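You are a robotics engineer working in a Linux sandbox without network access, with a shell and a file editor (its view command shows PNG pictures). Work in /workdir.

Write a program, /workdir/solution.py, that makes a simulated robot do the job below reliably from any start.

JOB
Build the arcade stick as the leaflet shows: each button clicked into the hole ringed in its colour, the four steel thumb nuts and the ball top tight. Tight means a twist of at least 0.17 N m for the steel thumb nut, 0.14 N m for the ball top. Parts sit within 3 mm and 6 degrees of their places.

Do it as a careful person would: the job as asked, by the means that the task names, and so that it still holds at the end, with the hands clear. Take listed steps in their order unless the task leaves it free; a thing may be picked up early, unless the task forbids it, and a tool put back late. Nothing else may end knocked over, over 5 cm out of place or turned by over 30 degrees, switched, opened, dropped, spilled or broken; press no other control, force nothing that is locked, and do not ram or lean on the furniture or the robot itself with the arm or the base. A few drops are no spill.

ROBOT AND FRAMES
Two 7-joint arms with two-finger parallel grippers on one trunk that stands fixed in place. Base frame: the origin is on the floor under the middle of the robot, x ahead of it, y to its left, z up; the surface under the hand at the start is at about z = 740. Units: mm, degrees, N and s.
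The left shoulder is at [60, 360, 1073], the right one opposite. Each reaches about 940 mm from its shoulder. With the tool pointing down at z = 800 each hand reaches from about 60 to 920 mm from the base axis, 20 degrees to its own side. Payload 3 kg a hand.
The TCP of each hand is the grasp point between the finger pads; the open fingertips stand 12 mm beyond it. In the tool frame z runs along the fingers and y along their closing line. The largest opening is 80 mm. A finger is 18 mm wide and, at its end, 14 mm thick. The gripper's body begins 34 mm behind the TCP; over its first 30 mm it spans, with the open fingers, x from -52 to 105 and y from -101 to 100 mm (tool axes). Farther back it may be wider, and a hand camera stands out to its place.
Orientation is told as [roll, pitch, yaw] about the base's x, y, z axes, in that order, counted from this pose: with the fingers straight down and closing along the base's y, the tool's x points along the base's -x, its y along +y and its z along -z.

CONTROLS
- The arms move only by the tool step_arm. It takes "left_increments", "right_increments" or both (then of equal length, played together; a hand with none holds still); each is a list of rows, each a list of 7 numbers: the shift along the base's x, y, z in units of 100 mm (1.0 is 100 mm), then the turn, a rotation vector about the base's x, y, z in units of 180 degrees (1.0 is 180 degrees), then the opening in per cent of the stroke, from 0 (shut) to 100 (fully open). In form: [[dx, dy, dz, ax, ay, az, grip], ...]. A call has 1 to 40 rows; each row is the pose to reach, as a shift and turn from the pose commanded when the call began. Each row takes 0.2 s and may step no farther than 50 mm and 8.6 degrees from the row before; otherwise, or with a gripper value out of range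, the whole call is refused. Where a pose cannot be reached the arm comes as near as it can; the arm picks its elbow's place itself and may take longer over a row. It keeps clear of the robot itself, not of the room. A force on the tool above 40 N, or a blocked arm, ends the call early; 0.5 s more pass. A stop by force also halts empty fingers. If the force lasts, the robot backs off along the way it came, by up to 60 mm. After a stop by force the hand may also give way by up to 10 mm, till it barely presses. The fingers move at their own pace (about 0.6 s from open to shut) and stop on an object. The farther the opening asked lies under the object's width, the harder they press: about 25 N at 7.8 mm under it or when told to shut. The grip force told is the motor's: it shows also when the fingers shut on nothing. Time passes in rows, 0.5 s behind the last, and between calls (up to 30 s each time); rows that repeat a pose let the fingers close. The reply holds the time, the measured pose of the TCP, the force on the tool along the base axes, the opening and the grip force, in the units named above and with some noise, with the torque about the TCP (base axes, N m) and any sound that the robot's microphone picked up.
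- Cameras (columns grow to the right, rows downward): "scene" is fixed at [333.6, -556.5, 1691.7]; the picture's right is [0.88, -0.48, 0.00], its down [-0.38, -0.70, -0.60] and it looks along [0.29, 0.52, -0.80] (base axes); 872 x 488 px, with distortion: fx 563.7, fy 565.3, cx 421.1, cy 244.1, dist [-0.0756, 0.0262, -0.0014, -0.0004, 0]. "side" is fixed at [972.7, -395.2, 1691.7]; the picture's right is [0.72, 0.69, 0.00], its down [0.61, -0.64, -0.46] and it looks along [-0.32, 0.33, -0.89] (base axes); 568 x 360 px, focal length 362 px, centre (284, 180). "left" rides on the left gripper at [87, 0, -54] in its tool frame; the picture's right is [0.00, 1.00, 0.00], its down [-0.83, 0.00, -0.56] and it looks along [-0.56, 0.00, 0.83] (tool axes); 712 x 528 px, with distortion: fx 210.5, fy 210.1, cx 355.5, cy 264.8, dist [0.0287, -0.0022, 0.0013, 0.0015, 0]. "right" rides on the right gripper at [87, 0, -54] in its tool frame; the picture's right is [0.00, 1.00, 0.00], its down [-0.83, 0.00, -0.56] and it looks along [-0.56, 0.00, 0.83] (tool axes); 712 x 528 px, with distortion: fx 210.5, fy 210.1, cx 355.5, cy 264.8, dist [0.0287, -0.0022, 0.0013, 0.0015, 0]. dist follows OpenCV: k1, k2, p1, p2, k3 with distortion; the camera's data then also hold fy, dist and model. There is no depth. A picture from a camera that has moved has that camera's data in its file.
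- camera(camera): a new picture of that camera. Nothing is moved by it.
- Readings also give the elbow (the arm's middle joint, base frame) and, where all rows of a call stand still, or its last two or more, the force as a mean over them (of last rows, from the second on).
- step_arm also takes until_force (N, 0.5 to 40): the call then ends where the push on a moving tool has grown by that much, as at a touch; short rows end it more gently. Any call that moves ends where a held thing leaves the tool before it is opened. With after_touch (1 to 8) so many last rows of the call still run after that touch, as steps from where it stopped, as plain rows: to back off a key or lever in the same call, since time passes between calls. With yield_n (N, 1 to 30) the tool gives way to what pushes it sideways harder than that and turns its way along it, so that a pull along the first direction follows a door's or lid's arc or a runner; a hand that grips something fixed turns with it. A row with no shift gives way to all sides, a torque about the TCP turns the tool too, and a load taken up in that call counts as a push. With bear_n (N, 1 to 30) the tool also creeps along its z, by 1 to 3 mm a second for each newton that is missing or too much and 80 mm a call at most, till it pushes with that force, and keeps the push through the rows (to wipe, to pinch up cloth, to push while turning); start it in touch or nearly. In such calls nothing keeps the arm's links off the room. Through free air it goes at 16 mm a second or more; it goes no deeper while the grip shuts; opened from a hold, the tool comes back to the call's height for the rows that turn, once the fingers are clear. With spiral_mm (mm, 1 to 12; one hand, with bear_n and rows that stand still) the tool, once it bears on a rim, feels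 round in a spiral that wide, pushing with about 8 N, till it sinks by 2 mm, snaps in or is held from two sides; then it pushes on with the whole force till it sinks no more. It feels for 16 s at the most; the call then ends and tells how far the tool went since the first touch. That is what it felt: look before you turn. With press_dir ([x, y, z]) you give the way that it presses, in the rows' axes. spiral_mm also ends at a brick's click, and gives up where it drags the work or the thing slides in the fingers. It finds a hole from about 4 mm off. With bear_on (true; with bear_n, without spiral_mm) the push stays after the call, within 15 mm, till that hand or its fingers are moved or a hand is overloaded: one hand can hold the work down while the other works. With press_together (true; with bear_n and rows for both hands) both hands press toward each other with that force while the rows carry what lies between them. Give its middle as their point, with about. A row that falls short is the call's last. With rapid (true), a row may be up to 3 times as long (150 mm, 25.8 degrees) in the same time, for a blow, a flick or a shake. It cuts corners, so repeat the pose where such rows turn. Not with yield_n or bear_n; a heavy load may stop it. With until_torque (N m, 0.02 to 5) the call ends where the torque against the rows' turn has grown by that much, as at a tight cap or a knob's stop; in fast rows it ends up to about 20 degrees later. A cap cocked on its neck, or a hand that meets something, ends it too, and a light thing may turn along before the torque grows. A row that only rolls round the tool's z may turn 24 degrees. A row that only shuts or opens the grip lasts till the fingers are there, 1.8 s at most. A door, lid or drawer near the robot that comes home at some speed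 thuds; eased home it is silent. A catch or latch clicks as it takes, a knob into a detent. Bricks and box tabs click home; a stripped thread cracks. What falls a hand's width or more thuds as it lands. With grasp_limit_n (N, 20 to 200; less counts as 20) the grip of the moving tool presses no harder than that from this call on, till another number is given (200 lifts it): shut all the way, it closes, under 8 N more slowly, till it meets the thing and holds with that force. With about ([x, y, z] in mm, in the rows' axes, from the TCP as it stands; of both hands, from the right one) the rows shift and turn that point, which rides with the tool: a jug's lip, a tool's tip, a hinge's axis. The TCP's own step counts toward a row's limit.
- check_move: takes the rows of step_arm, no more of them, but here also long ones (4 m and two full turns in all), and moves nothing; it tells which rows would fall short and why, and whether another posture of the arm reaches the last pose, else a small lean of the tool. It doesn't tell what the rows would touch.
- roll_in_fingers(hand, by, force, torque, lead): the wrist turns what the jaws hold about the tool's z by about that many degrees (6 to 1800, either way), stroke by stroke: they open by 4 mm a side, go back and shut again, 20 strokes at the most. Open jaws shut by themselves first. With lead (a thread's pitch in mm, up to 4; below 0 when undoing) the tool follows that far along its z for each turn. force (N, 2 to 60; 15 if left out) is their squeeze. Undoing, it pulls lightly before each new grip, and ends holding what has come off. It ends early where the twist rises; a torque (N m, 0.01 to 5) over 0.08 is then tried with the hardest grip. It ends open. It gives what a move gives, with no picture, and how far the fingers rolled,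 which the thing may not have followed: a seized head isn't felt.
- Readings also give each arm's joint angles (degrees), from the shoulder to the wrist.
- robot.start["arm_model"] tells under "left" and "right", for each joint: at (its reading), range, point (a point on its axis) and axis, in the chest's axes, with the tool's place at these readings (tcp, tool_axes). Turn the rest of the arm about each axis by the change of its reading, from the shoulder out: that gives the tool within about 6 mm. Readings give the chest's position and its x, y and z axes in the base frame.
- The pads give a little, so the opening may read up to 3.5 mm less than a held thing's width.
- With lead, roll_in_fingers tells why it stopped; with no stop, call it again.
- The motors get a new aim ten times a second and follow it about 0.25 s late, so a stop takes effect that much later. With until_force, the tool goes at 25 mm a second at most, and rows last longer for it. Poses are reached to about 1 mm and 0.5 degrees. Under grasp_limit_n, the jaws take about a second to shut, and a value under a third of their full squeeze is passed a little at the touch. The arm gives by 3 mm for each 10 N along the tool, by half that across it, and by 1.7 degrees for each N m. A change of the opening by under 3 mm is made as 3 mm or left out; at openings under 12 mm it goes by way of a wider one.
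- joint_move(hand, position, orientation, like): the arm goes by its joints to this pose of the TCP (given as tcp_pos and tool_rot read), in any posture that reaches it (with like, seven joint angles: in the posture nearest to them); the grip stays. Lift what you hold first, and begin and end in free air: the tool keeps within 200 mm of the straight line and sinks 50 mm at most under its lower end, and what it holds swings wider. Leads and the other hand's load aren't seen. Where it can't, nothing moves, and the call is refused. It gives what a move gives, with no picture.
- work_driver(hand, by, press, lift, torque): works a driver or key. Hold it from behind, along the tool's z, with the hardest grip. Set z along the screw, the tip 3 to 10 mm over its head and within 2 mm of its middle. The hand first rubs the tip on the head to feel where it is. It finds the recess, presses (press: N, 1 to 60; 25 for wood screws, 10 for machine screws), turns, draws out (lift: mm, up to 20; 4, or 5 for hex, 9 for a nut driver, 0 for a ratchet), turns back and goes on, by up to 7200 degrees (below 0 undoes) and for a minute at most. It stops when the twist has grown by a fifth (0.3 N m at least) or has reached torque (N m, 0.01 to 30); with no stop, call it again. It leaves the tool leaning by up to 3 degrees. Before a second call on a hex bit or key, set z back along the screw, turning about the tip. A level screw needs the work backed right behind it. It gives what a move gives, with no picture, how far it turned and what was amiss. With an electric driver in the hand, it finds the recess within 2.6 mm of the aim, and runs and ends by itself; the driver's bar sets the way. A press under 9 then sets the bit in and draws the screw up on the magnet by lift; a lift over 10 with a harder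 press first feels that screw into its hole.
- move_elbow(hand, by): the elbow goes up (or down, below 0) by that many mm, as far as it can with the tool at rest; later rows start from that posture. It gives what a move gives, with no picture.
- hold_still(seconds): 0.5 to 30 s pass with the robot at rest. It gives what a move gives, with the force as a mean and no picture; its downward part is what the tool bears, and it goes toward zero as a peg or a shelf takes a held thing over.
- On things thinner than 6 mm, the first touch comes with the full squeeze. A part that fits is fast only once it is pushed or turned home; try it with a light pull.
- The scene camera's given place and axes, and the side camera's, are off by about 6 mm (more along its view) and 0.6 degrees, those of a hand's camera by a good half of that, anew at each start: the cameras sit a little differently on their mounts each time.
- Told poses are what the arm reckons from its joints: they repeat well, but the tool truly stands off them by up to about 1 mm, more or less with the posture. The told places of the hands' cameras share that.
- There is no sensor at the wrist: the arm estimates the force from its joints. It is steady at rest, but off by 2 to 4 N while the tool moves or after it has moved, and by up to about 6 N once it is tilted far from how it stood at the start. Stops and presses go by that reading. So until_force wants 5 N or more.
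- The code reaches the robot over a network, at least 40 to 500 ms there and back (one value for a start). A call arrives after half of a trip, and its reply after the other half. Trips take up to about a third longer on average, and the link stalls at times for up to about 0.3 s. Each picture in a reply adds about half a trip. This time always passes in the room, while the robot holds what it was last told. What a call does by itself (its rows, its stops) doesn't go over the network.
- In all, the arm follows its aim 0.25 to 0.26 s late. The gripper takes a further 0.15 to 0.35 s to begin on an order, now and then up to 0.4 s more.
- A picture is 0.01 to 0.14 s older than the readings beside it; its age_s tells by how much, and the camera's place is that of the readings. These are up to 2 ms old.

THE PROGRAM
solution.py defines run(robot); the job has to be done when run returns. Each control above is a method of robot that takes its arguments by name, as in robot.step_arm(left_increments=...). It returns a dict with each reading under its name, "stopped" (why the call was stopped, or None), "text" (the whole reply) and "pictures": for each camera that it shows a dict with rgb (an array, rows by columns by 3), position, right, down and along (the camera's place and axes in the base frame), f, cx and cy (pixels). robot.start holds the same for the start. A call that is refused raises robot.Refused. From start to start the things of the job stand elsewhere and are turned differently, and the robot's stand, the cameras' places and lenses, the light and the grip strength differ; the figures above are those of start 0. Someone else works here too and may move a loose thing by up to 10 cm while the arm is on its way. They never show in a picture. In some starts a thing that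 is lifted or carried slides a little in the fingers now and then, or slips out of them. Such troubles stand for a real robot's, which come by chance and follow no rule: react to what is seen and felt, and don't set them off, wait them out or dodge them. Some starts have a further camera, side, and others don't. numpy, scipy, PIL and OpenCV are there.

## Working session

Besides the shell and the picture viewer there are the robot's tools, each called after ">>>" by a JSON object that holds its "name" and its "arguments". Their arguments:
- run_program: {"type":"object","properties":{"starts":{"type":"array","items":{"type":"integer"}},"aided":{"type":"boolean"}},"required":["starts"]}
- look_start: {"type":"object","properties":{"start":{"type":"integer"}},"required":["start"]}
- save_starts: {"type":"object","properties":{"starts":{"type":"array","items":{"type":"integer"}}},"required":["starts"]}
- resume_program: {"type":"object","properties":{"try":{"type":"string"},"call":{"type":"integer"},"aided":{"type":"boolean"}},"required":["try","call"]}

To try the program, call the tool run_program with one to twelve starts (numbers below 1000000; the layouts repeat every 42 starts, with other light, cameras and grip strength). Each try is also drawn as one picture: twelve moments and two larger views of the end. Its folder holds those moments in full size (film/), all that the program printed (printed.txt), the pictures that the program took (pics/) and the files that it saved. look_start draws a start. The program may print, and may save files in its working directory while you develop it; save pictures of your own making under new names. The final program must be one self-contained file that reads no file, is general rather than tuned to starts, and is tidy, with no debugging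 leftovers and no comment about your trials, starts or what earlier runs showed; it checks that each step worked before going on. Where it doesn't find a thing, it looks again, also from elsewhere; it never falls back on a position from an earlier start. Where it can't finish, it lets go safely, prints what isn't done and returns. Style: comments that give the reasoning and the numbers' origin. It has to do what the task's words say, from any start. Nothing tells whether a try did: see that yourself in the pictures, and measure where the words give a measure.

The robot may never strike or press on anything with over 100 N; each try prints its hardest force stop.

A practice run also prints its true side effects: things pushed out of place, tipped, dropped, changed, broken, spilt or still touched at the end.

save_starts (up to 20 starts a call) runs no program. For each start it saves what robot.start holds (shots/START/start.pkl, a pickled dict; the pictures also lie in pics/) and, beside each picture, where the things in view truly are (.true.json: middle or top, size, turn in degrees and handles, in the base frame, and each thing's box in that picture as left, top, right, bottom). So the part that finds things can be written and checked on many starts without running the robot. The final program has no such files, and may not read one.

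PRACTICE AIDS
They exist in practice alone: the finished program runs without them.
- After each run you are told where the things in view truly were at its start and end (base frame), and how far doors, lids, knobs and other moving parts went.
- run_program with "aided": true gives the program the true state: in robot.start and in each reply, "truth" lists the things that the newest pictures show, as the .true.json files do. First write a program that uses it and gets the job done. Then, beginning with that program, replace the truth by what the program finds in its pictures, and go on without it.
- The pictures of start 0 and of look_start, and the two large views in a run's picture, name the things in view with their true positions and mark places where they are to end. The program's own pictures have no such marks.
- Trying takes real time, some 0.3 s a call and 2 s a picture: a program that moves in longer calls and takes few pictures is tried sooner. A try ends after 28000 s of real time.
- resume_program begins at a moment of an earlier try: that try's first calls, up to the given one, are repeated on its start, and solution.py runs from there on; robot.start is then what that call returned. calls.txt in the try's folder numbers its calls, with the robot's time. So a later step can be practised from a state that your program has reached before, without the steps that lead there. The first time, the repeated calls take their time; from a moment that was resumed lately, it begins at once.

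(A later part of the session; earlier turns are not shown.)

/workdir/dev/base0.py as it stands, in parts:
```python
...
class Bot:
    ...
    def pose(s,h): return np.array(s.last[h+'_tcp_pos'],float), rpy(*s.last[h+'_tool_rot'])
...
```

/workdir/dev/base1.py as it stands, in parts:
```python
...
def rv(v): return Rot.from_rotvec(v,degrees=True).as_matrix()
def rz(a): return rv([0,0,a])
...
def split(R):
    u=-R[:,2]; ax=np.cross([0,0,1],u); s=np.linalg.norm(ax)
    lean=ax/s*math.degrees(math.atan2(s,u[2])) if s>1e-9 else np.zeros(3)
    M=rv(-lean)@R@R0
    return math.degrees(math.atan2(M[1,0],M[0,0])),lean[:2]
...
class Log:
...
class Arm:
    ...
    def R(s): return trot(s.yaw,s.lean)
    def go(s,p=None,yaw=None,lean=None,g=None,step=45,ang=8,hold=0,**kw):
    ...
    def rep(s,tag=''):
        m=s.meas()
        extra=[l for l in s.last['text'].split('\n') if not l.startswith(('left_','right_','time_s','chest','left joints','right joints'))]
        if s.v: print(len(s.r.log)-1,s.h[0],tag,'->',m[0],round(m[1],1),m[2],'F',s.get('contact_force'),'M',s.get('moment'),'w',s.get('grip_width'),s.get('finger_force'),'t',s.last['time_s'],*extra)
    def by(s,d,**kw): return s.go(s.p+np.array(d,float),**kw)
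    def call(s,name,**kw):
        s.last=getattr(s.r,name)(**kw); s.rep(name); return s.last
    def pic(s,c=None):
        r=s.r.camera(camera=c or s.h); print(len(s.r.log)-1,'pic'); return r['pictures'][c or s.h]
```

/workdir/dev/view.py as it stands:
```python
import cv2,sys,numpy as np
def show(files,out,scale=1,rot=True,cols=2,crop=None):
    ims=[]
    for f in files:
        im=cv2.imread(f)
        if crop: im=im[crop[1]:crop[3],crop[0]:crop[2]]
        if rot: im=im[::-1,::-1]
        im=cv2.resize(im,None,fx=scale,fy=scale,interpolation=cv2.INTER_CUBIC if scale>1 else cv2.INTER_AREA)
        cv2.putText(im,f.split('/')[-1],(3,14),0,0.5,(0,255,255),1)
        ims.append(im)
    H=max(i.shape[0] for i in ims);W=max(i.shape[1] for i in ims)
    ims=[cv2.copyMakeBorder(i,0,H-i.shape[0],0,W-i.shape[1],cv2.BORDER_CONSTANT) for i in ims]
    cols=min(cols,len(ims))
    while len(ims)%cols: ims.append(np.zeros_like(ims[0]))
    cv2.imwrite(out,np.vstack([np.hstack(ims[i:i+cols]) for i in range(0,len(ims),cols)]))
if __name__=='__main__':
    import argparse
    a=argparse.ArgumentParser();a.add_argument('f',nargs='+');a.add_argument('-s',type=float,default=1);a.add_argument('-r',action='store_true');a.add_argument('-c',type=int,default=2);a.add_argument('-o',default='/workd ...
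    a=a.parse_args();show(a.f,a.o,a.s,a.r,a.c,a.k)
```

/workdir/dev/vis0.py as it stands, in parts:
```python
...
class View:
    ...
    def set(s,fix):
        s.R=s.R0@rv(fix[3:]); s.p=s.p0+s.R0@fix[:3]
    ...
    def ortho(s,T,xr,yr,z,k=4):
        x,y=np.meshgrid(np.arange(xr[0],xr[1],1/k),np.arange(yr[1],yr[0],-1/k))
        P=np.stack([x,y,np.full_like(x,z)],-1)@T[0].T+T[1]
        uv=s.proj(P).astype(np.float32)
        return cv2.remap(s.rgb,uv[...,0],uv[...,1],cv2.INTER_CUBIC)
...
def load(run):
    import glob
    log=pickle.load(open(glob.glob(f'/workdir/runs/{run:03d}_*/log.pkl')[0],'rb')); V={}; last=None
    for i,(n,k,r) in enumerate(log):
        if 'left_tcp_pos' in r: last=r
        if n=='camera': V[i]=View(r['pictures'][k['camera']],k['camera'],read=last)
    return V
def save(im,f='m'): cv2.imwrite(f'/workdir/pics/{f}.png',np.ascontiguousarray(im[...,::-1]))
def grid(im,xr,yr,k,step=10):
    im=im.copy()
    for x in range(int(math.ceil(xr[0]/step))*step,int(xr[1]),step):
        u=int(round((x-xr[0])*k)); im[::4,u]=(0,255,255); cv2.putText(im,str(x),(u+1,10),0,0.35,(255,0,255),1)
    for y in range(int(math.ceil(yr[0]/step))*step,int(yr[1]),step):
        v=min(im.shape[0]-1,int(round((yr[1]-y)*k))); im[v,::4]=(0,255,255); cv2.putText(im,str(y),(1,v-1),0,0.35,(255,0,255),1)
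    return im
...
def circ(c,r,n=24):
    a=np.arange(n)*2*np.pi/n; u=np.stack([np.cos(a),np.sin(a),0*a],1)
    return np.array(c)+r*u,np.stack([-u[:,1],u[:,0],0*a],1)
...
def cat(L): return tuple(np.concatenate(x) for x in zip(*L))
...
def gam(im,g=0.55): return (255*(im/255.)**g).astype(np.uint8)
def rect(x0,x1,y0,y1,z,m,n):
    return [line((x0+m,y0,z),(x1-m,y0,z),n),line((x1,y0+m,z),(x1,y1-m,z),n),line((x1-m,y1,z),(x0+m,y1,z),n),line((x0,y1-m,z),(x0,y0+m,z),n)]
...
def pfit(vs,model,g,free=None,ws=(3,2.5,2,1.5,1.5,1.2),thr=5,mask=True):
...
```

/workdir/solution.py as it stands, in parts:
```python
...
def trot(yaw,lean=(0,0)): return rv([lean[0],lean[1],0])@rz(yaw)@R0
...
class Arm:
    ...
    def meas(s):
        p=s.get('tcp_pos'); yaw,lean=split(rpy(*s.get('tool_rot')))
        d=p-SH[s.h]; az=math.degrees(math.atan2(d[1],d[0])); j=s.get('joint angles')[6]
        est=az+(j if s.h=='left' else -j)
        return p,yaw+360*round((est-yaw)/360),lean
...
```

>>> {"name": "run_program", "arguments": {"starts": [0], "aided": true}}

```text
start 0: the program ran to its end; ended at 157 s after 84 calls; force stops 1, the hardest at 40 N; side effects: none; picture: runs/008_start0/film.png
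truly, at the start (base frame, mm): lever unit middle [780.0, 168.0, 780.0], turned -93.0 degrees; encoder board middle [819.0, 66.0, 759.0], turned 74.0 degrees; shaft sleeve middle [745.0, -236.0, 757.0], turned 2.0 degrees; dust washer middle [798.0, -54.0, 757.0], turned -91.0 degrees; control panel middle [640.0, 321.0, 768.0], turned -5.0 degrees; steel thumb nut middle [597.0, -183.0, 746.0], turned 176.0 degrees; steel thumb nut middle [502.0, -60.0, 746.0], turned 147.0 degrees; steel thumb nut middle [431.0, -184.0, 746.0], turned 165.0 degrees; steel thumb nut middle [450.0, -83.0, 746.0], turned -133.0 degrees; red arcade button middle [701.0, -300.0, 755.0], turned 42.0 degrees; yellow arcade button middle [667.0, -227.0, 755.0], turned -96.0 degrees; blue arcade button middle [831.0, -246.0, 755.0], turned 111.0 degrees; white arcade button middle [825.0, -371.0, 755.0], turned 86.0 degrees; blue arcade button middle [521.0, -289.0, 755.0], turned 172.0 degrees; white arcade button middle [731.0, -187.0, 755.0], turned 168.0 degrees; red arcade button middle [657.0, -134.0, 755.0], turned -95.0 degrees
truly, at the end (base frame, mm): lever unit middle [780.0, 168.0, 780.0], turned -93.0 degrees; encoder board middle [819.0, 66.0, 759.0], turned 74.0 degrees; shaft sleeve middle [747.0, -234.0, 757.0], turned 88.0 degrees; dust washer middle [798.0, -54.0, 757.0], turned -91.0 degrees; control panel middle [640.0, 321.0, 768.0], turned -5.0 degrees; steel thumb nut middle [597.0, -183.0, 746.0], turned 176.0 degrees; steel thumb nut middle [502.0, -60.0, 746.0], turned 147.0 degrees; steel thumb nut middle [431.0, -184.0, 746.0], turned 165.0 degrees; steel thumb nut middle [450.0, -83.0, 746.0], turned -133.0 degrees; red arcade button middle [701.0,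 -300.0, 755.0], turned 42.0 degrees; yellow arcade button middle [667.0, -227.0, 755.0], turned -96.0 degrees; blue arcade button middle [831.0, -246.0, 755.0], turned 111.0 degrees; white arcade button middle [825.0, -372.0, 755.0], turned 86.0 degrees; blue arcade button middle [521.0, -289.0, 755.0], turned 169.0 degrees; white arcade button middle [731.0, -189.0, 755.0], turned 168.0 degrees; red arcade button middle [657.0, -134.0, 755.0], turned -95.0 degrees
4.8 t 121.0 stops so far: 1, the hardest at 40 N
65 pic
66 pic
67 r go [ 829.5 -310.5  850. ] 0.0 -> [ 829.9 -310.4  849.9] -0.1 [ 0.28 -9.7 ] F [-0.9  0.5 -0.7] M [-0.33 -0.26 -0.07] w 31.9 25.2 t 125.2 stops so far: 1, the hardest at 40 N
68 r go [ 829.5 -310.5  759.5] 0.0 -> [ 830.1 -309.9  760.2] 0.1 [ 0.22 -9.7 ] F [ 0.3  0.5 -0.8] M [-0.3  -0.01  0.21] w 31.9 25.1 t 126.9 stops so far: 1, the hardest at 40 N
69 r go [ 829.5 -310.5  759.5] 0.0 -> [ 829.9 -310.5  759.9] -0.4 [ 0.13 -9.7 ] F [ 0.4  0.3 -0.2] M [-0.2   0.15  0.21] w 60.0 0.1 t 128.8 stops so far: 1, the hardest at 40 N
70 r go [ 829.5 -310.5  850. ] 0.0 -> [ 829.8 -310.4  849.6] -0.4 [ 0.13 -9.6 ] F [ 0.1  0.9 -1.3] M [-0.3   0.02 -0.04] w 60.0 0.1 t 130.2 stops so far: 1, the hardest at 40 N
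71 r go [ 760. -392.  850.] 0.0 -> [ 760.8 -390.9  850.3] -0.2 [ 0.2 -0.1] F [-0.3  1.8 -0.8] M [-0.35  0.25  0.07] w 60.0 0.0 t 132.6 stops so far: 1, the hardest at 40 N
72 pic
73 r go [ 760. -392.  764.] 0.0 -> [ 760.7 -391.9  765. ] -0.2 [ 0.2 -0.1] F [ 0.5  1.  -1. ] M [-0.21  0.11  0.02] w 60.0 0.1 t 138.1 stops so far: 1, the hardest at 40 N
74 r go [ 760. -392.  764.] 0.0 -> [ 760.7 -391.9  764.8] -0.2 [ 0.2 -0.1] F [ 0.5  1.  -0.9] M [-0.21  0.09  0.04] w 25.6 24.9 t 140.6 stops so far: 1, the hardest at 40 N
75 pic
76 r go [ 760. -392.  850.] 0.0 -> [ 760.1 -391.3  849.9] -0.3 [0.  0.3] F [-0.2  0.8 -1.2] M [-0.26 -0.03 -0.04] w 25.6 25.1 t 142.4 stops so far: 1, the hardest at 40 N
77 r go [520. -60. 950.] 90.0 -> [520.5 -60.4 950.5] 90.0 [-0.2  0.3] F [-0.1  1.2  0.1] M [-0.26  0.01 -0.02] w 25.6 25.0 t 145.6 stops so far: 1, the hardest at 40 N
78 r hold_still -> [520.6 -60.3 950.6] 89.8 [-0.1  0.3] F [-0.6  1.5  0. ] M [-0.31  0.02 -0.02] w 25.6 25.7 t 147.4 stops so far: 1, the hardest at 40 N
79 pic
80 pic
81 r go [ 760. -392.  850.] 0.0 -> [ 760.5 -391.7  851. ] -0.2 [ 0.3 -0.2] F [-0.4  1.4  0.6] M [-0.34 -0.05  0.02] w 25.6 24.9 t 151.9 stops so far: 1, the hardest at 40 N
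82 r go [ 760.  -392.   764.5] 0.0 -> [ 760.3 -392.1  765.1] -0.1 [0.2 0.1] F [ 0.2  0.1 -0.4] M [-0.21  0.19  0.03] w 25.6 25.3 t 153.7 stops so far: 1, the hardest at 40 N
83 r go [ 760.  -392.   764.5] 0.0 -> [ 760.5 -392.   765. ] -0.1 [0.2 0.1] F [ 0.2  0.3 -0.2] M [-0.22  0.19  0.02] w 59.7 0.0 t 155.6 stops so far: 1, the hardest at 40 N
84 r go [ 760. -392.  850.] 0.0 -> [ 760.3 -391.6  850.4] -0.1 [0.2 0.1] F [-1.   0.8 -2.1] M [-0.44 -0.01 -0.12] w 59.7 0.0 t 156.9 stops so far: 1, the hardest at 40 N
```

```bash
cd /workdir/dev; sed -i "s/'chest','left joints'/'chest','stops so far','left joints'/" base1.py; grep -n -E "stopped|hold_still" ../runs/008_start0/printed.txt | cut -c1-330; python3 - <<'E'
from vis0 import *
V=load(8)
for v in V.values():
    if v.name!='scene': v.set(np.load('fix0L.npy' if v.name=='left' else 'fix0R.npy'))
ids=[i for i,v in V.items() if v.name=='left']; print(ids)
def side(v,xr,zr,k=10):
    c=np.array(v.read['right_tcp_pos']); d=c-v.p; d[2]=0; d/=np.linalg.norm(d); u=np.cross(d,[0,0,1])
    return grid(gam(v.ortho((np.array([u,[0,0,1],-d]).T,c),xr,zr,0,k),0.6),xr,zr,k,5 if k>8 else 10)
a=[side(V[i],(-54,54),(-22,50),6) for i in (ids[0],ids[1],ids[3])]
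b=[side(V[i],(-32.4,32.4),(-32,22),10) for i in ids[4:]]+[side(V[ids[2]],(-32.4,32.4),(-32,22),10)]
save(np.vstack([np.hstack(a),np.hstack(b[:3]),np.hstack(b[3:])]))
E
```

```text
22:22 r hold_still -> [519.4 -60.5 950.3] 89.7 [0. 0.] F [-0.7  0.   0.3] M [-0.18 -0.19  0.05] w 31.6 24.7 t 41.5
36:36 r hold_still -> [519.9 -59.7 949.9] 89.6 [ 0.2 -0. ] F [-0.1  0.5 -1.1] M [-0.3  -0.01  0.06] w 21.3 25.2 t 67.8
45:45 r go [ 745. -236.  768.] 0.0 -> [ 745.2 -236.   781.8] -0.2 [0.1 0.1] F [-0.9  1.3 -0.1] M [-0.48  0.11  0.  ] w 60.3 0.0 t 84.4 stopped in row 4 (right hand): the force on the tool changed by as much as was asked; the commanded pose now lies on the row's line, as far along as the tool got
50:50 r hold_still -> [519.6 -59.9 949.5] 90.1 [ 0.  -0.2] F [-0.6  1.  -0.3] M [-0.32 -0.08  0.06] w 12.8 25.5 t 93.9
53:53 r go [ 745. -236.  850.] 0.0 -> [538.1 -74.6 941.2] 83.0 [-0.11 -0.09] F [-2.1  1.2  1.5] M [-0.28 -0.18  0.  ] w 12.8 24.9 t 96.3 stops so far: 1, the hardest at 40 N stopped in row 3 (left hand): the force on the tool passed its limit at 40 N (the readings are from after the stop) (hand on the other arm); the commanded p
64:64 r hold_still -> [520.3 -59.9 950.9] 89.8 [-0.2  0.1] F [ 0.9  1.  -1.4] M [-0.44  0.16 -0.09] w 31.9 24.8 t 121.0 stops so far: 1, the hardest at 40 N
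78:78 r hold_still -> [520.6 -60.3 950.6] 89.8 [-0.1  0.3] F [-0.6  1.5  0. ] M [-0.31  0.02 -0.02] w 25.6 25.7 t 147.4 stops so far: 1, the hardest at 40 N
[4, 6, 9, 13, 23, 37, 51, 65, 79]
```

View /workdir/pics/m.png

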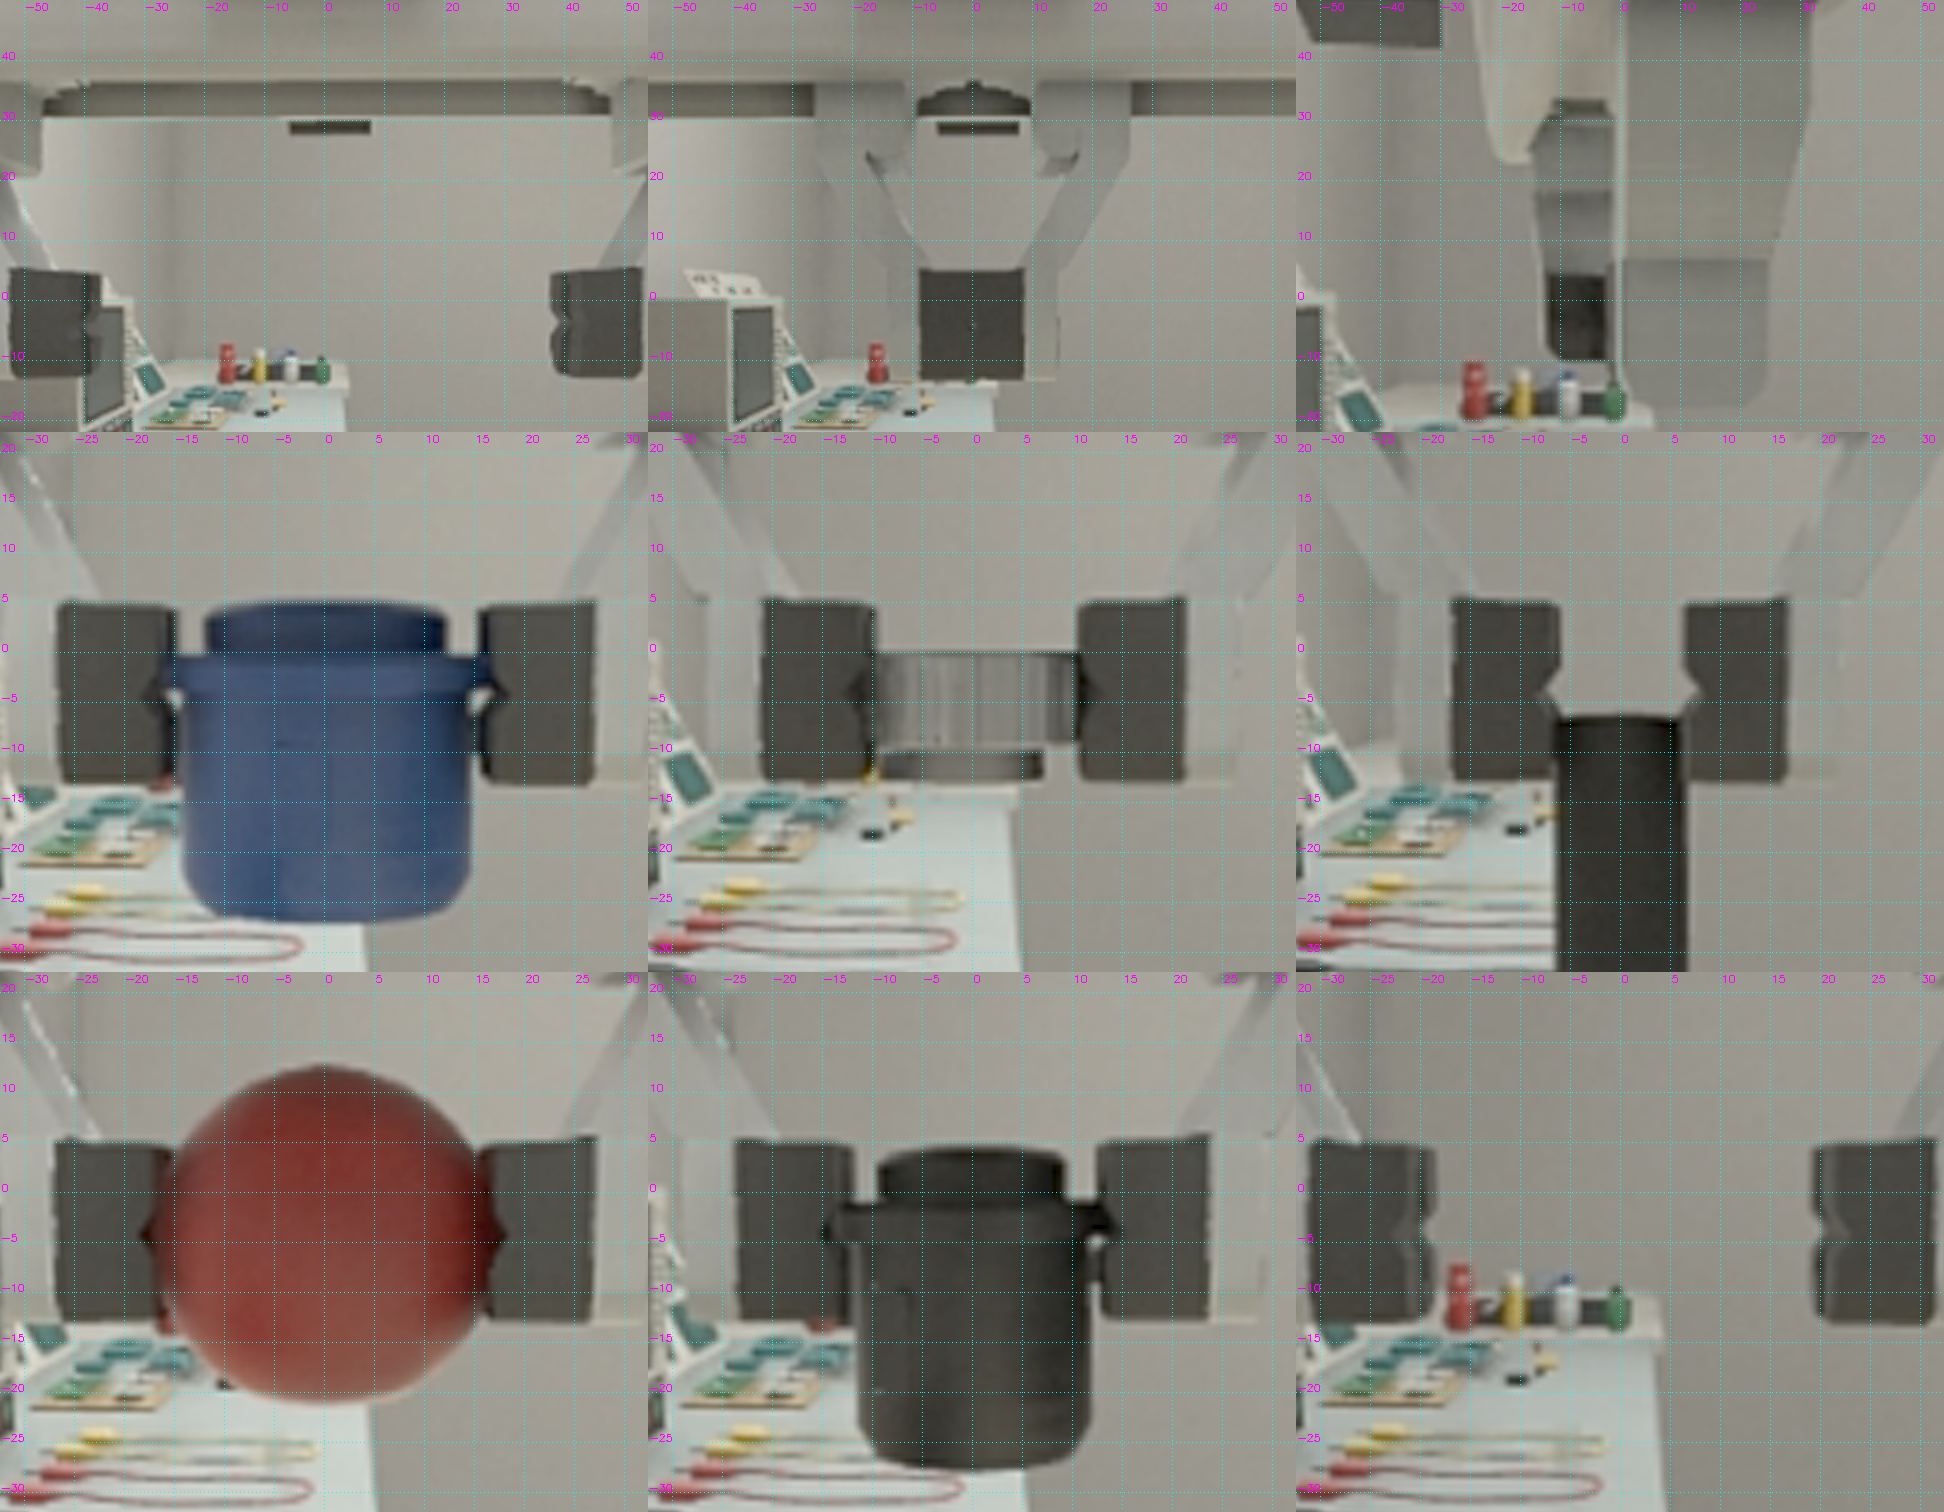

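```bash
cd /workdir
cd dev && cat > e1.py <<'E'
def run(robot):
    robot=Log(robot)
    L=Arm(robot,'left'); R=Arm(robot,'right')
    R.go([400,-420,1050])
    Q=Rot.from_matrix(np.array([[0.27,-0.91,0.32],[0.96,0.29,0.],[-0.1,0.31,0.95]])).as_matrix()@rv([2,0,0]); c=np.array([816.84,65.98,754.9])
    th=28
    G=rv([-th,0,0])@np.array([[0,1,0],[1,0,0],[0,0,-1.]]).T   # tool axes in board frame
    corner=np.array([0,-7,1.0]); t=corner-G@np.array([9,0,12.])
    print(G,t)
    yaw,ln=split(Q@G); p=c+Q@t
    L.go(p+[-20,0,70],yaw,ln,g=56); L.pic(); L.go(p+[0,0,20],step=20); L.go(p,until_force=8); L.pic(); L.go(g=0,hold=4); L.pic()
    L.by([-10,0,70],step=20); L.pic()
    Q2=rz(90); c2=np.array([470,120,742.5]); yaw,ln=split(Q2@G); p=c2+Q2@t
    L.go(p+[0,0,100],yaw,ln); L.go(p+[0,0,8]); L.go(p-[0,0,3],until_force=6); L.pic(); L.go(g=56,hold=2); L.by([0,0,60]); L.go([470,120,810],0,(0,0)); L.pic()
    # lever
    L.go([780,167.3,880],-3,g=30); L.go([780,167.3,802],step=25); L.pic(); L.go(g=0,hold=4); L.pic(); L.by([0,0,70],step=25); L.call('hold_still',seconds=1); L.pic()
    L.go([640.5,125.85,872],0); L.go([640.5,125.85,824],step=20); L.pic(); L.go([640.5,125.85,803],until_force=8); L.pic(); L.go(g=30,hold=2); L.by([0,0,70]); L.pic()
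    robot.save()
E
cat base1.py e1.py > ../solution.py
```

```text
(no output)
```

>>> {"name": "run_program", "arguments": {"starts": [0], "aided": true}}

```text
start 0: the program ran to its end; ended at 48 s after 34 calls; force stops 0; side effects: none; picture: runs/009_start0/film.png
truly, at the start (base frame, mm): lever unit middle [780.0, 168.0, 780.0], turned -93.0 degrees; encoder board middle [819.0, 66.0, 759.0], turned 74.0 degrees; shaft sleeve middle [745.0, -236.0, 757.0], turned 2.0 degrees; dust washer middle [798.0, -54.0, 757.0], turned -91.0 degrees; control panel middle [640.0, 321.0, 768.0], turned -5.0 degrees; steel thumb nut middle [597.0, -183.0, 746.0], turned 176.0 degrees; steel thumb nut middle [502.0, -60.0, 746.0], turned 147.0 degrees; steel thumb nut middle [431.0, -184.0, 746.0], turned 165.0 degrees; steel thumb nut middle [450.0, -83.0, 746.0], turned -133.0 degrees; red arcade button middle [701.0, -300.0, 755.0], turned 42.0 degrees; yellow arcade button middle [667.0, -227.0, 755.0], turned -96.0 degrees; blue arcade button middle [831.0, -246.0, 755.0], turned 111.0 degrees; white arcade button middle [825.0, -371.0, 755.0], turned 86.0 degrees; blue arcade button middle [521.0, -289.0, 755.0], turned 172.0 degrees; white arcade button middle [731.0, -187.0, 755.0], turned 168.0 degrees; red arcade button middle [657.0, -134.0, 755.0], turned -95.0 degrees
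truly, at the end (base frame, mm): lever unit middle [641.0, 126.0, 786.0], turned -90.0 degrees; encoder board middle [488.0, 104.0, 746.0], turned 90.0 degrees; shaft sleeve middle [745.0, -236.0, 757.0], turned 2.0 degrees; dust washer middle [798.0, -54.0, 757.0], turned -91.0 degrees; control panel middle [640.0, 321.0, 768.0], turned -5.0 degrees; steel thumb nut middle [597.0, -183.0, 746.0], turned 176.0 degrees; steel thumb nut middle [502.0, -60.0, 746.0], turned 147.0 degrees; steel thumb nut middle [431.0, -184.0, 746.0], turned 165.0 degrees; steel thumb nut middle [450.0, -83.0, 746.0], turned -133.0 degrees; red arcade button middle [701.0, -300.0, 755.0], turned 42.0 degrees; yellow arcade button middle [667.0, -227.0, 755.0], turned -96.0 degrees; blue arcade button middle [831.0, -246.0, 755.0], turned 111.0 degrees; white arcade button middle [825.0, -371.0, 755.0], turned 86.0 degrees; blue arcade button middle [521.0, -289.0, 755.0], turned 172.0 degrees; white arcade button middle [731.0, -187.0, 755.0], turned 168.0 degrees; red arcade button middle [657.0, -134.0, 755.0], turned -95.0 degrees
 t 13.1
10 pic
11 l go [479.31 120.   858.32] -0.0 -> [480.3 119.9 858. ] 0.0 [  0. -28.] F [ 0.2 -0.6  1.6] M [ 0.13  0.15 -0.24] w 11.2 24.8 t 16.9
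12 l go [479.31 120.   766.32] -0.0 -> [480.2 119.9 766.6] 0.0 [  0. -28.] F [-2.3  0.7  1. ] M [ 0.06 -0.22 -0.11] w 11.2 24.6 t 19.2
13 l go [479.31 120.   755.32] -0.0 -> [480.1 120.7 756.9] 0.0 [  0. -28.] F [-1.3  0.2  0.7] M [ 0.12 -0.17  0.  ] w 11.2 24.9 t 20.8 stopped in row 1 (left hand): the force on the tool changed by as much as was asked; the commanded pose now lies on the row's line, as far along as the tool got
14 pic
15 l go [480.1 120.7 756.9] 0.0 -> [479.6 119.6 757.1] 0.0 [  0. -28.] F [-1.3 -0.2  0.2] M [ 0.1  -0.09 -0.01] w 56.4 0.1 t 23.6
16 l go [480.1 120.7 816.9] 0.0 -> [479.4 119.6 817. ] -0.1 [ -0.05 -28.  ] F [-1.1  0.3  0.6] M [ 0.12 -0.13 -0.1 ] w 56.4 0.1 t 24.9
17 l go [470. 120. 810.] 0.0 -> [469.3 119.4 809.6] -0.3 [-0.1 -0.2] F [-1.   1.1  1.3] M [-0.05 -0.12 -0.02] w 56.4 0.1 t 26.6
18 pic
19 l go [780.  167.3 880. ] -3.0 -> [780.  167.4 881.3] -3.0 [-0.09  0.11] F [-0.3  1.3  1. ] M [-0.22  0.01 -0.17] w 30.4 0.1 t 29.6
20 l go [780.  167.3 802. ] -3.0 -> [780.  166.7 802.4] -3.0 [-0.11 -0.09] F [-0.6 -0.1  0.3] M [-0.09 -0.14 -0.05] w 30.4 0.0 t 31.3
21 pic
22 l go [780.  167.3 802. ] -3.0 -> [779.9 166.9 802.4] -3.0 [-0.01 -0.1 ] F [-0.8 -0.2  0.3] M [ 0.   -0.15 -0.13] w 8.8 24.6 t 34.1
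23 pic
24 l go [780.  167.3 872. ] -3.0 -> [779.2 167.3 871.2] -3.0 [-0.09  0.11] F [ 0.  -0.2 -2.1] M [-0.1  -0.1  -0.01] w 8.8 25.2 t 36.0
25 l hold_still -> [779.5 167.  872.1] -3.0 [-0.11 -0.09] F [-0.6  0.3 -0.9] M [-0.09 -0.22 -0.05] w 8.8 25.1 t 37.8
26 pic
27 l go [640.5  125.85 872.  ] 0.0 -> [640.1 125.2 872.5] 0.0 [ 0.1 -0. ] F [-0.7  0.2 -1.2] M [-0.05 -0.22  0.02] w 8.8 24.1 t 40.0
28 l go [640.5  125.85 824.  ] 0.0 -> [640.3 125.4 823.6] 0.0 [ 0.1 -0. ] F [0.7 0.8 0. ] M [-0.06  0.1   0.07] w 8.8 24.9 t 41.4
29 pic
30 l go [640.5  125.85 803.  ] 0.0 -> [640.3 125.3 808.4] 0.0 [ 0.1 -0. ] F [-1.5  0.8  0.5] M [-0.4  -0.29 -0.05] w 8.8 24.9 t 43.8 stopped in row 1 (left hand): the force on the tool changed by as much as was asked; the commanded pose now lies on the row's line, as far along as the tool got
31 pic
32 l go [640.3 125.3 808.4] 0.0 -> [640.3 125.3 808.3] 0.0 [ 0.1 -0. ] F [-1.3  0.8  0.4] M [-0.39 -0.29 -0.05] w 29.8 0.1 t 46.0
33 l go [640.3 125.3 878.4] 0.0 -> [639.8 125.1 877.7] 0.0 [ 0.1 -0. ] F [-0.3  0.   1.1] M [ 0.09 -0.04 -0.07] w 29.8 0.1 t 47.3
34 pic
```

```bash
cd /workdir/runs/009_start0; head -14 printed.txt | cut -c1-260; python3 /workdir/dev/view.py $(ls pics/*_left.png | sed -n 2,11p) -r -s 1.5 -k 226 200 486 460 -c 5
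```

```text
1 r go [ 400. -420. 1050.] 0.1 -> [ 399.  -420.2 1049.9] 0.2 [ 0.3 -0.1] F [ 0.7  1.4 -1.1] M [-0.22  0.26 -0.01] w 80.0 0.1 t 1.7
[[ 0.    1.    0.  ]
 [ 0.88  0.   -0.47]
 [-0.47  0.   -0.88]] [ 0.   -9.31 15.82]
2 l go [810.77  63.2  836.53] -15.4 -> [810.9  63.1 835.5] -15.6 [-7.36 -6.06] F [0.1 0.4 0.4] M [-0.08 -0.02 -0.19] w 55.9 0.0 t 4.4
3 pic
4 l go [830.77  63.2  786.53] -15.4 -> [830.5  63.  787. ] -15.6 [-7.51 -6.22] F [-1.   0.5 -0.8] M [-0.17 -0.14  0.07] w 55.9 0.1 t 6.3
5 l go [830.77  63.2  766.53] -15.4 -> [830.2  63.3 766.4] -15.6 [-7.49 -6.13] F [-1.1  1.2 -0.2] M [-0.1  -0.07 -0.04] w 55.9 0.0 t 8.0
6 pic
7 l go [830.77  63.2  766.53] -15.4 -> [830.2  63.4 766.6] -15.5 [-7.48 -6.14] F [-1.1  1.6  0.7] M [-0.17 -0.03 -0.02] w 11.2 25.1 t 11.0
8 pic
9 l go [820.77  63.2  836.53] -15.4 -> [820.1  63.3 836. ] -15.6 [-7.39 -6.15] F [ 0.   1.1 -0.5] M [-0.05 -0.12 -0.1 ] w 11.2 25.0 t 13.1
10 pic
11 l go [479.31 120.   858.32] -0.0 -> [480.3 119.9 858. ] 0.0 [  0. -28.] F [ 0.2 -0.6  1.6] M [ 0.13  0.15 -0.24] w 11.2 24.8 t 16.9
```

View /workdir/pics/m.png

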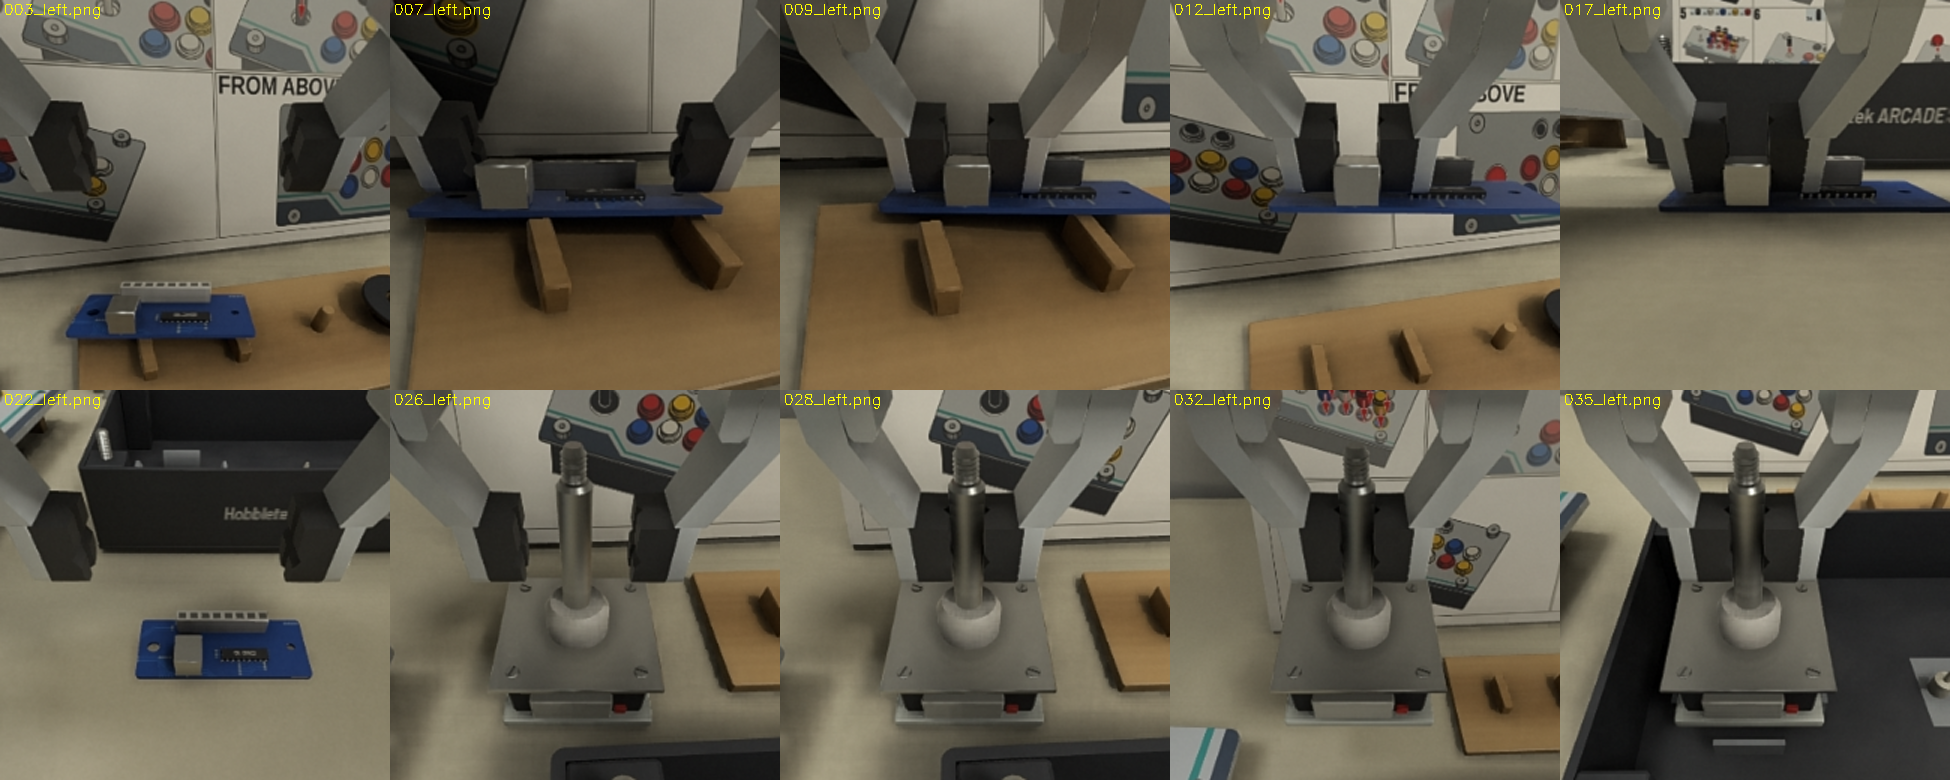

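```bash
cd /workdir/dev && cat > hdr.py <<'E'
import sys; sys.path.insert(0,'/workdir/dev')
from vis0 import *
FIX={'left':np.load('/workdir/dev/fix0L.npy'),'right':np.load('/workdir/dev/fix0R.npy')}
def look(a): return View(a.pic(),a.h,FIX[a.h],a.last)
def fit6(v,PT,R,c,free='XYZuvw',ws=(5,4,3,2,1.5,1.2),mask=False):
    def model(g,v):
        Q=rv([g['u'],g['v'],g['w']])@R; return PT[0]@Q.T+c+[g['X'],g['Y'],g['Z']],PT[1]@Q.T
    g=pfit([v],model,dict(X=0,Y=0,Z=0,u=0,v=0,w=0),free,ws,mask=mask)
    return rv([g['u'],g['v'],g['w']])@R, c+np.array([g['X'],g['Y'],g['Z']])
BOARD=cat(rect(-40,40,-18,18,0,3,16)+[circ((-33,0,0),1.9,12),circ((33,0,0),2.9,12)])
HOLES=[(-18,8),(-18,-30),(20,20),(20,-18),(58,20),(58,-18),(96,14),(96,-24)]
PANEL=cat([circ((x,y,0),18) for x,y in HOLES]+[circ((x,y,0),11.8) for x,y in ((-8,58),(26,58),(-76,-4))]+[circ((x,y,0),3.5,12) for x in (-112,112) for y in (-67,67)]+rect(-142,142,-80,80,0,8,20))
CR=rz(-90.08); CP=np.array([644.6,49.85,739.6])
def yawof(R): return math.degrees(math.atan2(R[1,0],R[0,0]))
E
cat > e1.py <<'E'
def run(robot):
    robot=Log(robot)
    L=Arm(robot,'left'); R=Arm(robot,'right')
    L.go([488,104,880],-90); L.go([488,104,800],g=50); v=look(L)
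    Q,c=fit6(v,BOARD,rz(90),np.array([488,104,741.5]),'XYZw')
    L.go([c[0],c[1],760],yawof(Q)-180); L.by([0,0,-12],until_force=6); L.by([0,0,0.5]); L.go(g=0,hold=4); L.pic()
    z=L.meas()[0][2]
    L.by([0,0,60],step=15); v=look(L); m=L.meas()
    Q,c=fit6(v,BOARD,Q,c+[0,0,m[0][2]-z]); Rt=trot(m[1],m[2]); h=Rt.T@(c-m[0]); HQ=Rt.T@Q; print('inhand',h,HQ)
    L.by([0,0,60])
    Rt=CR@HQ.T; yaw,ln=split(Rt); p=CP+CR@[45,-5,15.7]-Rt@h
    L.go(p+[0,0,100],yaw,ln); L.go(p+[0,0,14],step=20); L.pic(); L.go(p-[0,0,3],until_force=6); L.pic(); print('goal',p)
    L.go(g=50,hold=2); L.by([0,0,70]); L.pic()
    # panel
    Q=rz(-5.09); c=np.array([639.6,320.62,769.43])
    L.go([640,200,900],0,(0,0),g=32)
    p=c+Q@[1,-5,3.5]; yaw=-5.09-34.4-90
    L.go(p+[0,0,60],yaw); v=look(L); Q,c=fit6(v,PANEL,Q,c); p=c+Q@[1,-5,4.5]
    L.go(p+[0,0,18]); L.go(p,until_force=8); L.pic(); L.go(g=0,hold=4); L.call('hold_still',seconds=1); z=L.meas()[0][2]
    L.by([0,0,80],step=10); L.call('hold_still',seconds=1); v=look(L); m=L.meas()
    Q,c=fit6(v,PANEL,Q,c+[0,0,m[0][2]-z]); Rt=trot(m[1],m[2]); h=Rt.T@(c-m[0]); HQ=Rt.T@Q; print('inhand',h,HQ)
    L.pic('scene'); L.pic('side')
    robot.save()
E
cat hdr.py e1.py > ../solution.py; tail -2 ../runs/009_start0/calls.txt
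```

```text
33 47.3 s step_arm
34 47.6 s camera
```

>>> {"name": "resume_program", "arguments": {"try": "runs/009_start0", "call": 33, "aided": true}}

```text
start 0: the program ran to its end; ended at 100 s after 33 calls; force stops 0; side effects: as panel is still touched; picture: runs/010_start0/film.png
truly, at the start (base frame, mm): lever unit middle [780.0, 168.0, 780.0], turned -93.0 degrees; encoder board middle [819.0, 66.0, 759.0], turned 74.0 degrees; shaft sleeve middle [745.0, -236.0, 757.0], turned 2.0 degrees; dust washer middle [798.0, -54.0, 757.0], turned -91.0 degrees; control panel middle [640.0, 321.0, 768.0], turned -5.0 degrees; steel thumb nut middle [597.0, -183.0, 746.0], turned 176.0 degrees; steel thumb nut middle [502.0, -60.0, 746.0], turned 147.0 degrees; steel thumb nut middle [431.0, -184.0, 746.0], turned 165.0 degrees; steel thumb nut middle [450.0, -83.0, 746.0], turned -133.0 degrees; red arcade button middle [701.0, -300.0, 755.0], turned 42.0 degrees; yellow arcade button middle [667.0, -227.0, 755.0], turned -96.0 degrees; blue arcade button middle [831.0, -246.0, 755.0], turned 111.0 degrees; white arcade button middle [825.0, -371.0, 755.0], turned 86.0 degrees; blue arcade button middle [521.0, -289.0, 755.0], turned 172.0 degrees; white arcade button middle [731.0, -187.0, 755.0], turned 168.0 degrees; red arcade button middle [657.0, -134.0, 755.0], turned -95.0 degrees
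truly, at the end (base frame, mm): lever unit middle [641.0, 126.0, 786.0], turned -90.0 degrees; encoder board middle [640.0, 6.0, 760.0], turned -90.0 degrees; shaft sleeve middle [745.0, -236.0, 757.0], turned 2.0 degrees; dust washer middle [798.0, -54.0, 757.0], turned -91.0 degrees; control panel middle [640.0, 322.0, 848.0], turned -8.0 degrees; steel thumb nut middle [597.0, -183.0, 746.0], turned 176.0 degrees; steel thumb nut middle [502.0, -60.0, 746.0], turned 147.0 degrees; steel thumb nut middle [431.0, -184.0, 746.0], turned 165.0 degrees; steel thumb nut middle [450.0, -83.0, 746.0], turned -133.0 degrees; red arcade button middle [701.0, -300.0, 755.0], turned 42.0 degrees; yellow arcade button middle [667.0, -227.0, 755.0], turned -96.0 degrees; blue arcade button middle [831.0, -246.0, 755.0], turned 111.0 degrees; white arcade button middle [825.0, -371.0, 755.0], turned 86.0 degrees; blue arcade button middle [521.0, -289.0, 755.0], turned 172.0 degrees; white arcade button middle [731.0, -187.0, 755.0], turned 168.0 degrees; red arcade button middle [657.0, -134.0, 755.0], turned -95.0 degrees
]]
11 l go [487.9 103.8 873. ] -90.4 -> [487.7 104.4 873.1] -90.3 [ 0.2 -0.1] F [-0.3  0.3  0.7] M [ 0.   -0.15 -0.2 ] w 34.9 25.3 t 63.0
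12 l go [563.89  54.78 869.6 ] -0.4 -> [564.1  55.2 869.4] -0.7 [-0.4 -0.4] F [-0.7  0.7 -0.1] M [-0.15 -0.11 -0.08] w 34.9 25.2 t 66.4
13 l go [639.88   5.76 866.19] 89.7 -> [639.7   6.5 866.3] 89.3 [-0.41 -0.6 ] F [-0.7  0.   0.1] M [-0.2  -0.05 -0.19] w 34.9 25.2 t 69.7
14 l go [639.88   5.76 780.19] 89.7 -> [640.2   6.4 779.9] 89.8 [-0.5 -0.4] F [-0.3  0.1  0.6] M [-0.05 -0.04 -0.15] w 34.9 25.1 t 71.5
15 pic
16 l go [639.88   5.76 763.19] 89.7 -> [639.9   5.2 766.3] 89.8 [-0.5 -0.4] F [-1.3  0.4  1.3] M [-0.05 -0.08 -0.03] w 34.9 25.4 t 73.8 stopped in row 1 (left hand): the force on the tool changed by as much as was asked; the commanded pose now lies on the row's line, as far along as the tool got
17 pic
goal [639.88   5.76 766.19]
18 l go [639.9   5.2 766.3] 89.8 -> [640.3   6.  766.1] 89.8 [-0.5 -0.4] F [-1.7  0.4 -0.1] M [-0.21 -0.21 -0.04] w 49.9 0.0 t 76.3
19 l go [639.9   5.2 836.3] 89.8 -> [639.4   6.6 835.7] 89.8 [-0.5 -0.4] F [-0.4  1.1 -0.9] M [-0.25 -0.12 -0.01] w 49.9 0.0 t 77.5
20 pic
21 l go [640. 200. 900.] 0.0 -> [639.5 200.4 899.8] -0.3 [-0.1 -0.1] F [-1.6 -0.3 -0.7] M [-0.03 -0.27  0.01] w 31.9 0.1 t 81.3
22 l go [640.15 315.55 832.93] -129.5 -> [640.1 316.5 832.9] -129.9 [0.14 0.01] F [-1.3 -0.7  0.1] M [-0.03 -0.17  0.  ] w 31.9 0.1 t 85.7
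23 pic
{'X': 0.16, 'Y': -0.12, 'Z': 0.4, 'u': 0.06, 'v': 0.01, 'w': -0.02} 0.137 352
24 l go [640.31 315.43 792.32] -129.5 -> [640.8 316.8 792.2] -129.8 [0.14 0.01] F [-0.7  0.7  0.3] M [-0.18 -0.11 -0.01] w 31.9 0.1 t 87.5
25 l go [640.31 315.43 774.32] -129.5 -> [640.9 316.9 773.9] -129.8 [0.14 0.01] F [-0.2 -0.1  0.4] M [-0.06 -0.07 -0.12] w 31.9 0.0 t 89.1
26 pic
27 l go [640.31 315.43 774.32] -129.5 -> [640.9 316.9 774.2] -129.8 [0.14 0.01] F [0.1 0.1 0.2] M [-0.06 -0.09 -0.12] w 20.4 25.0 t 92.0
28 l hold_still -> [640.9 316.8 774.2] -129.8 [0.14 0.01] F [ 0.  -0.3  0.1] M [-0.06 -0.21 -0.13] w 20.2 25.3 t 93.8
29 l go [640.31 315.43 854.32] -129.5 -> [640.1 316.8 853.7] -129.8 [0.14 0.01] F [-0.8 -0.8 -2.4] M [-0.1  -0.11 -0.06] w 20.2 24.9 t 96.3
30 l hold_still -> [640.2 316.7 853.8] -129.8 [0.14 0.01] F [-1.1 -0.9 -2.1] M [-0.1  -0.13 -0.07] w 20.2 25.2 t 98.1
31 pic
{'X': 0.12, 'Y': 1.59, 'Z': -0.14, 'u': -0.11, 'v': 0.01, 'w': -2.57} 0.165 283
inhand [ 3.93 -3.69  4.53] [[ 0.53  0.85  0.  ]
 [ 0.85 -0.53 -0.  ]
 [-0.    0.   -1.  ]]
32 pic
33 pic
```

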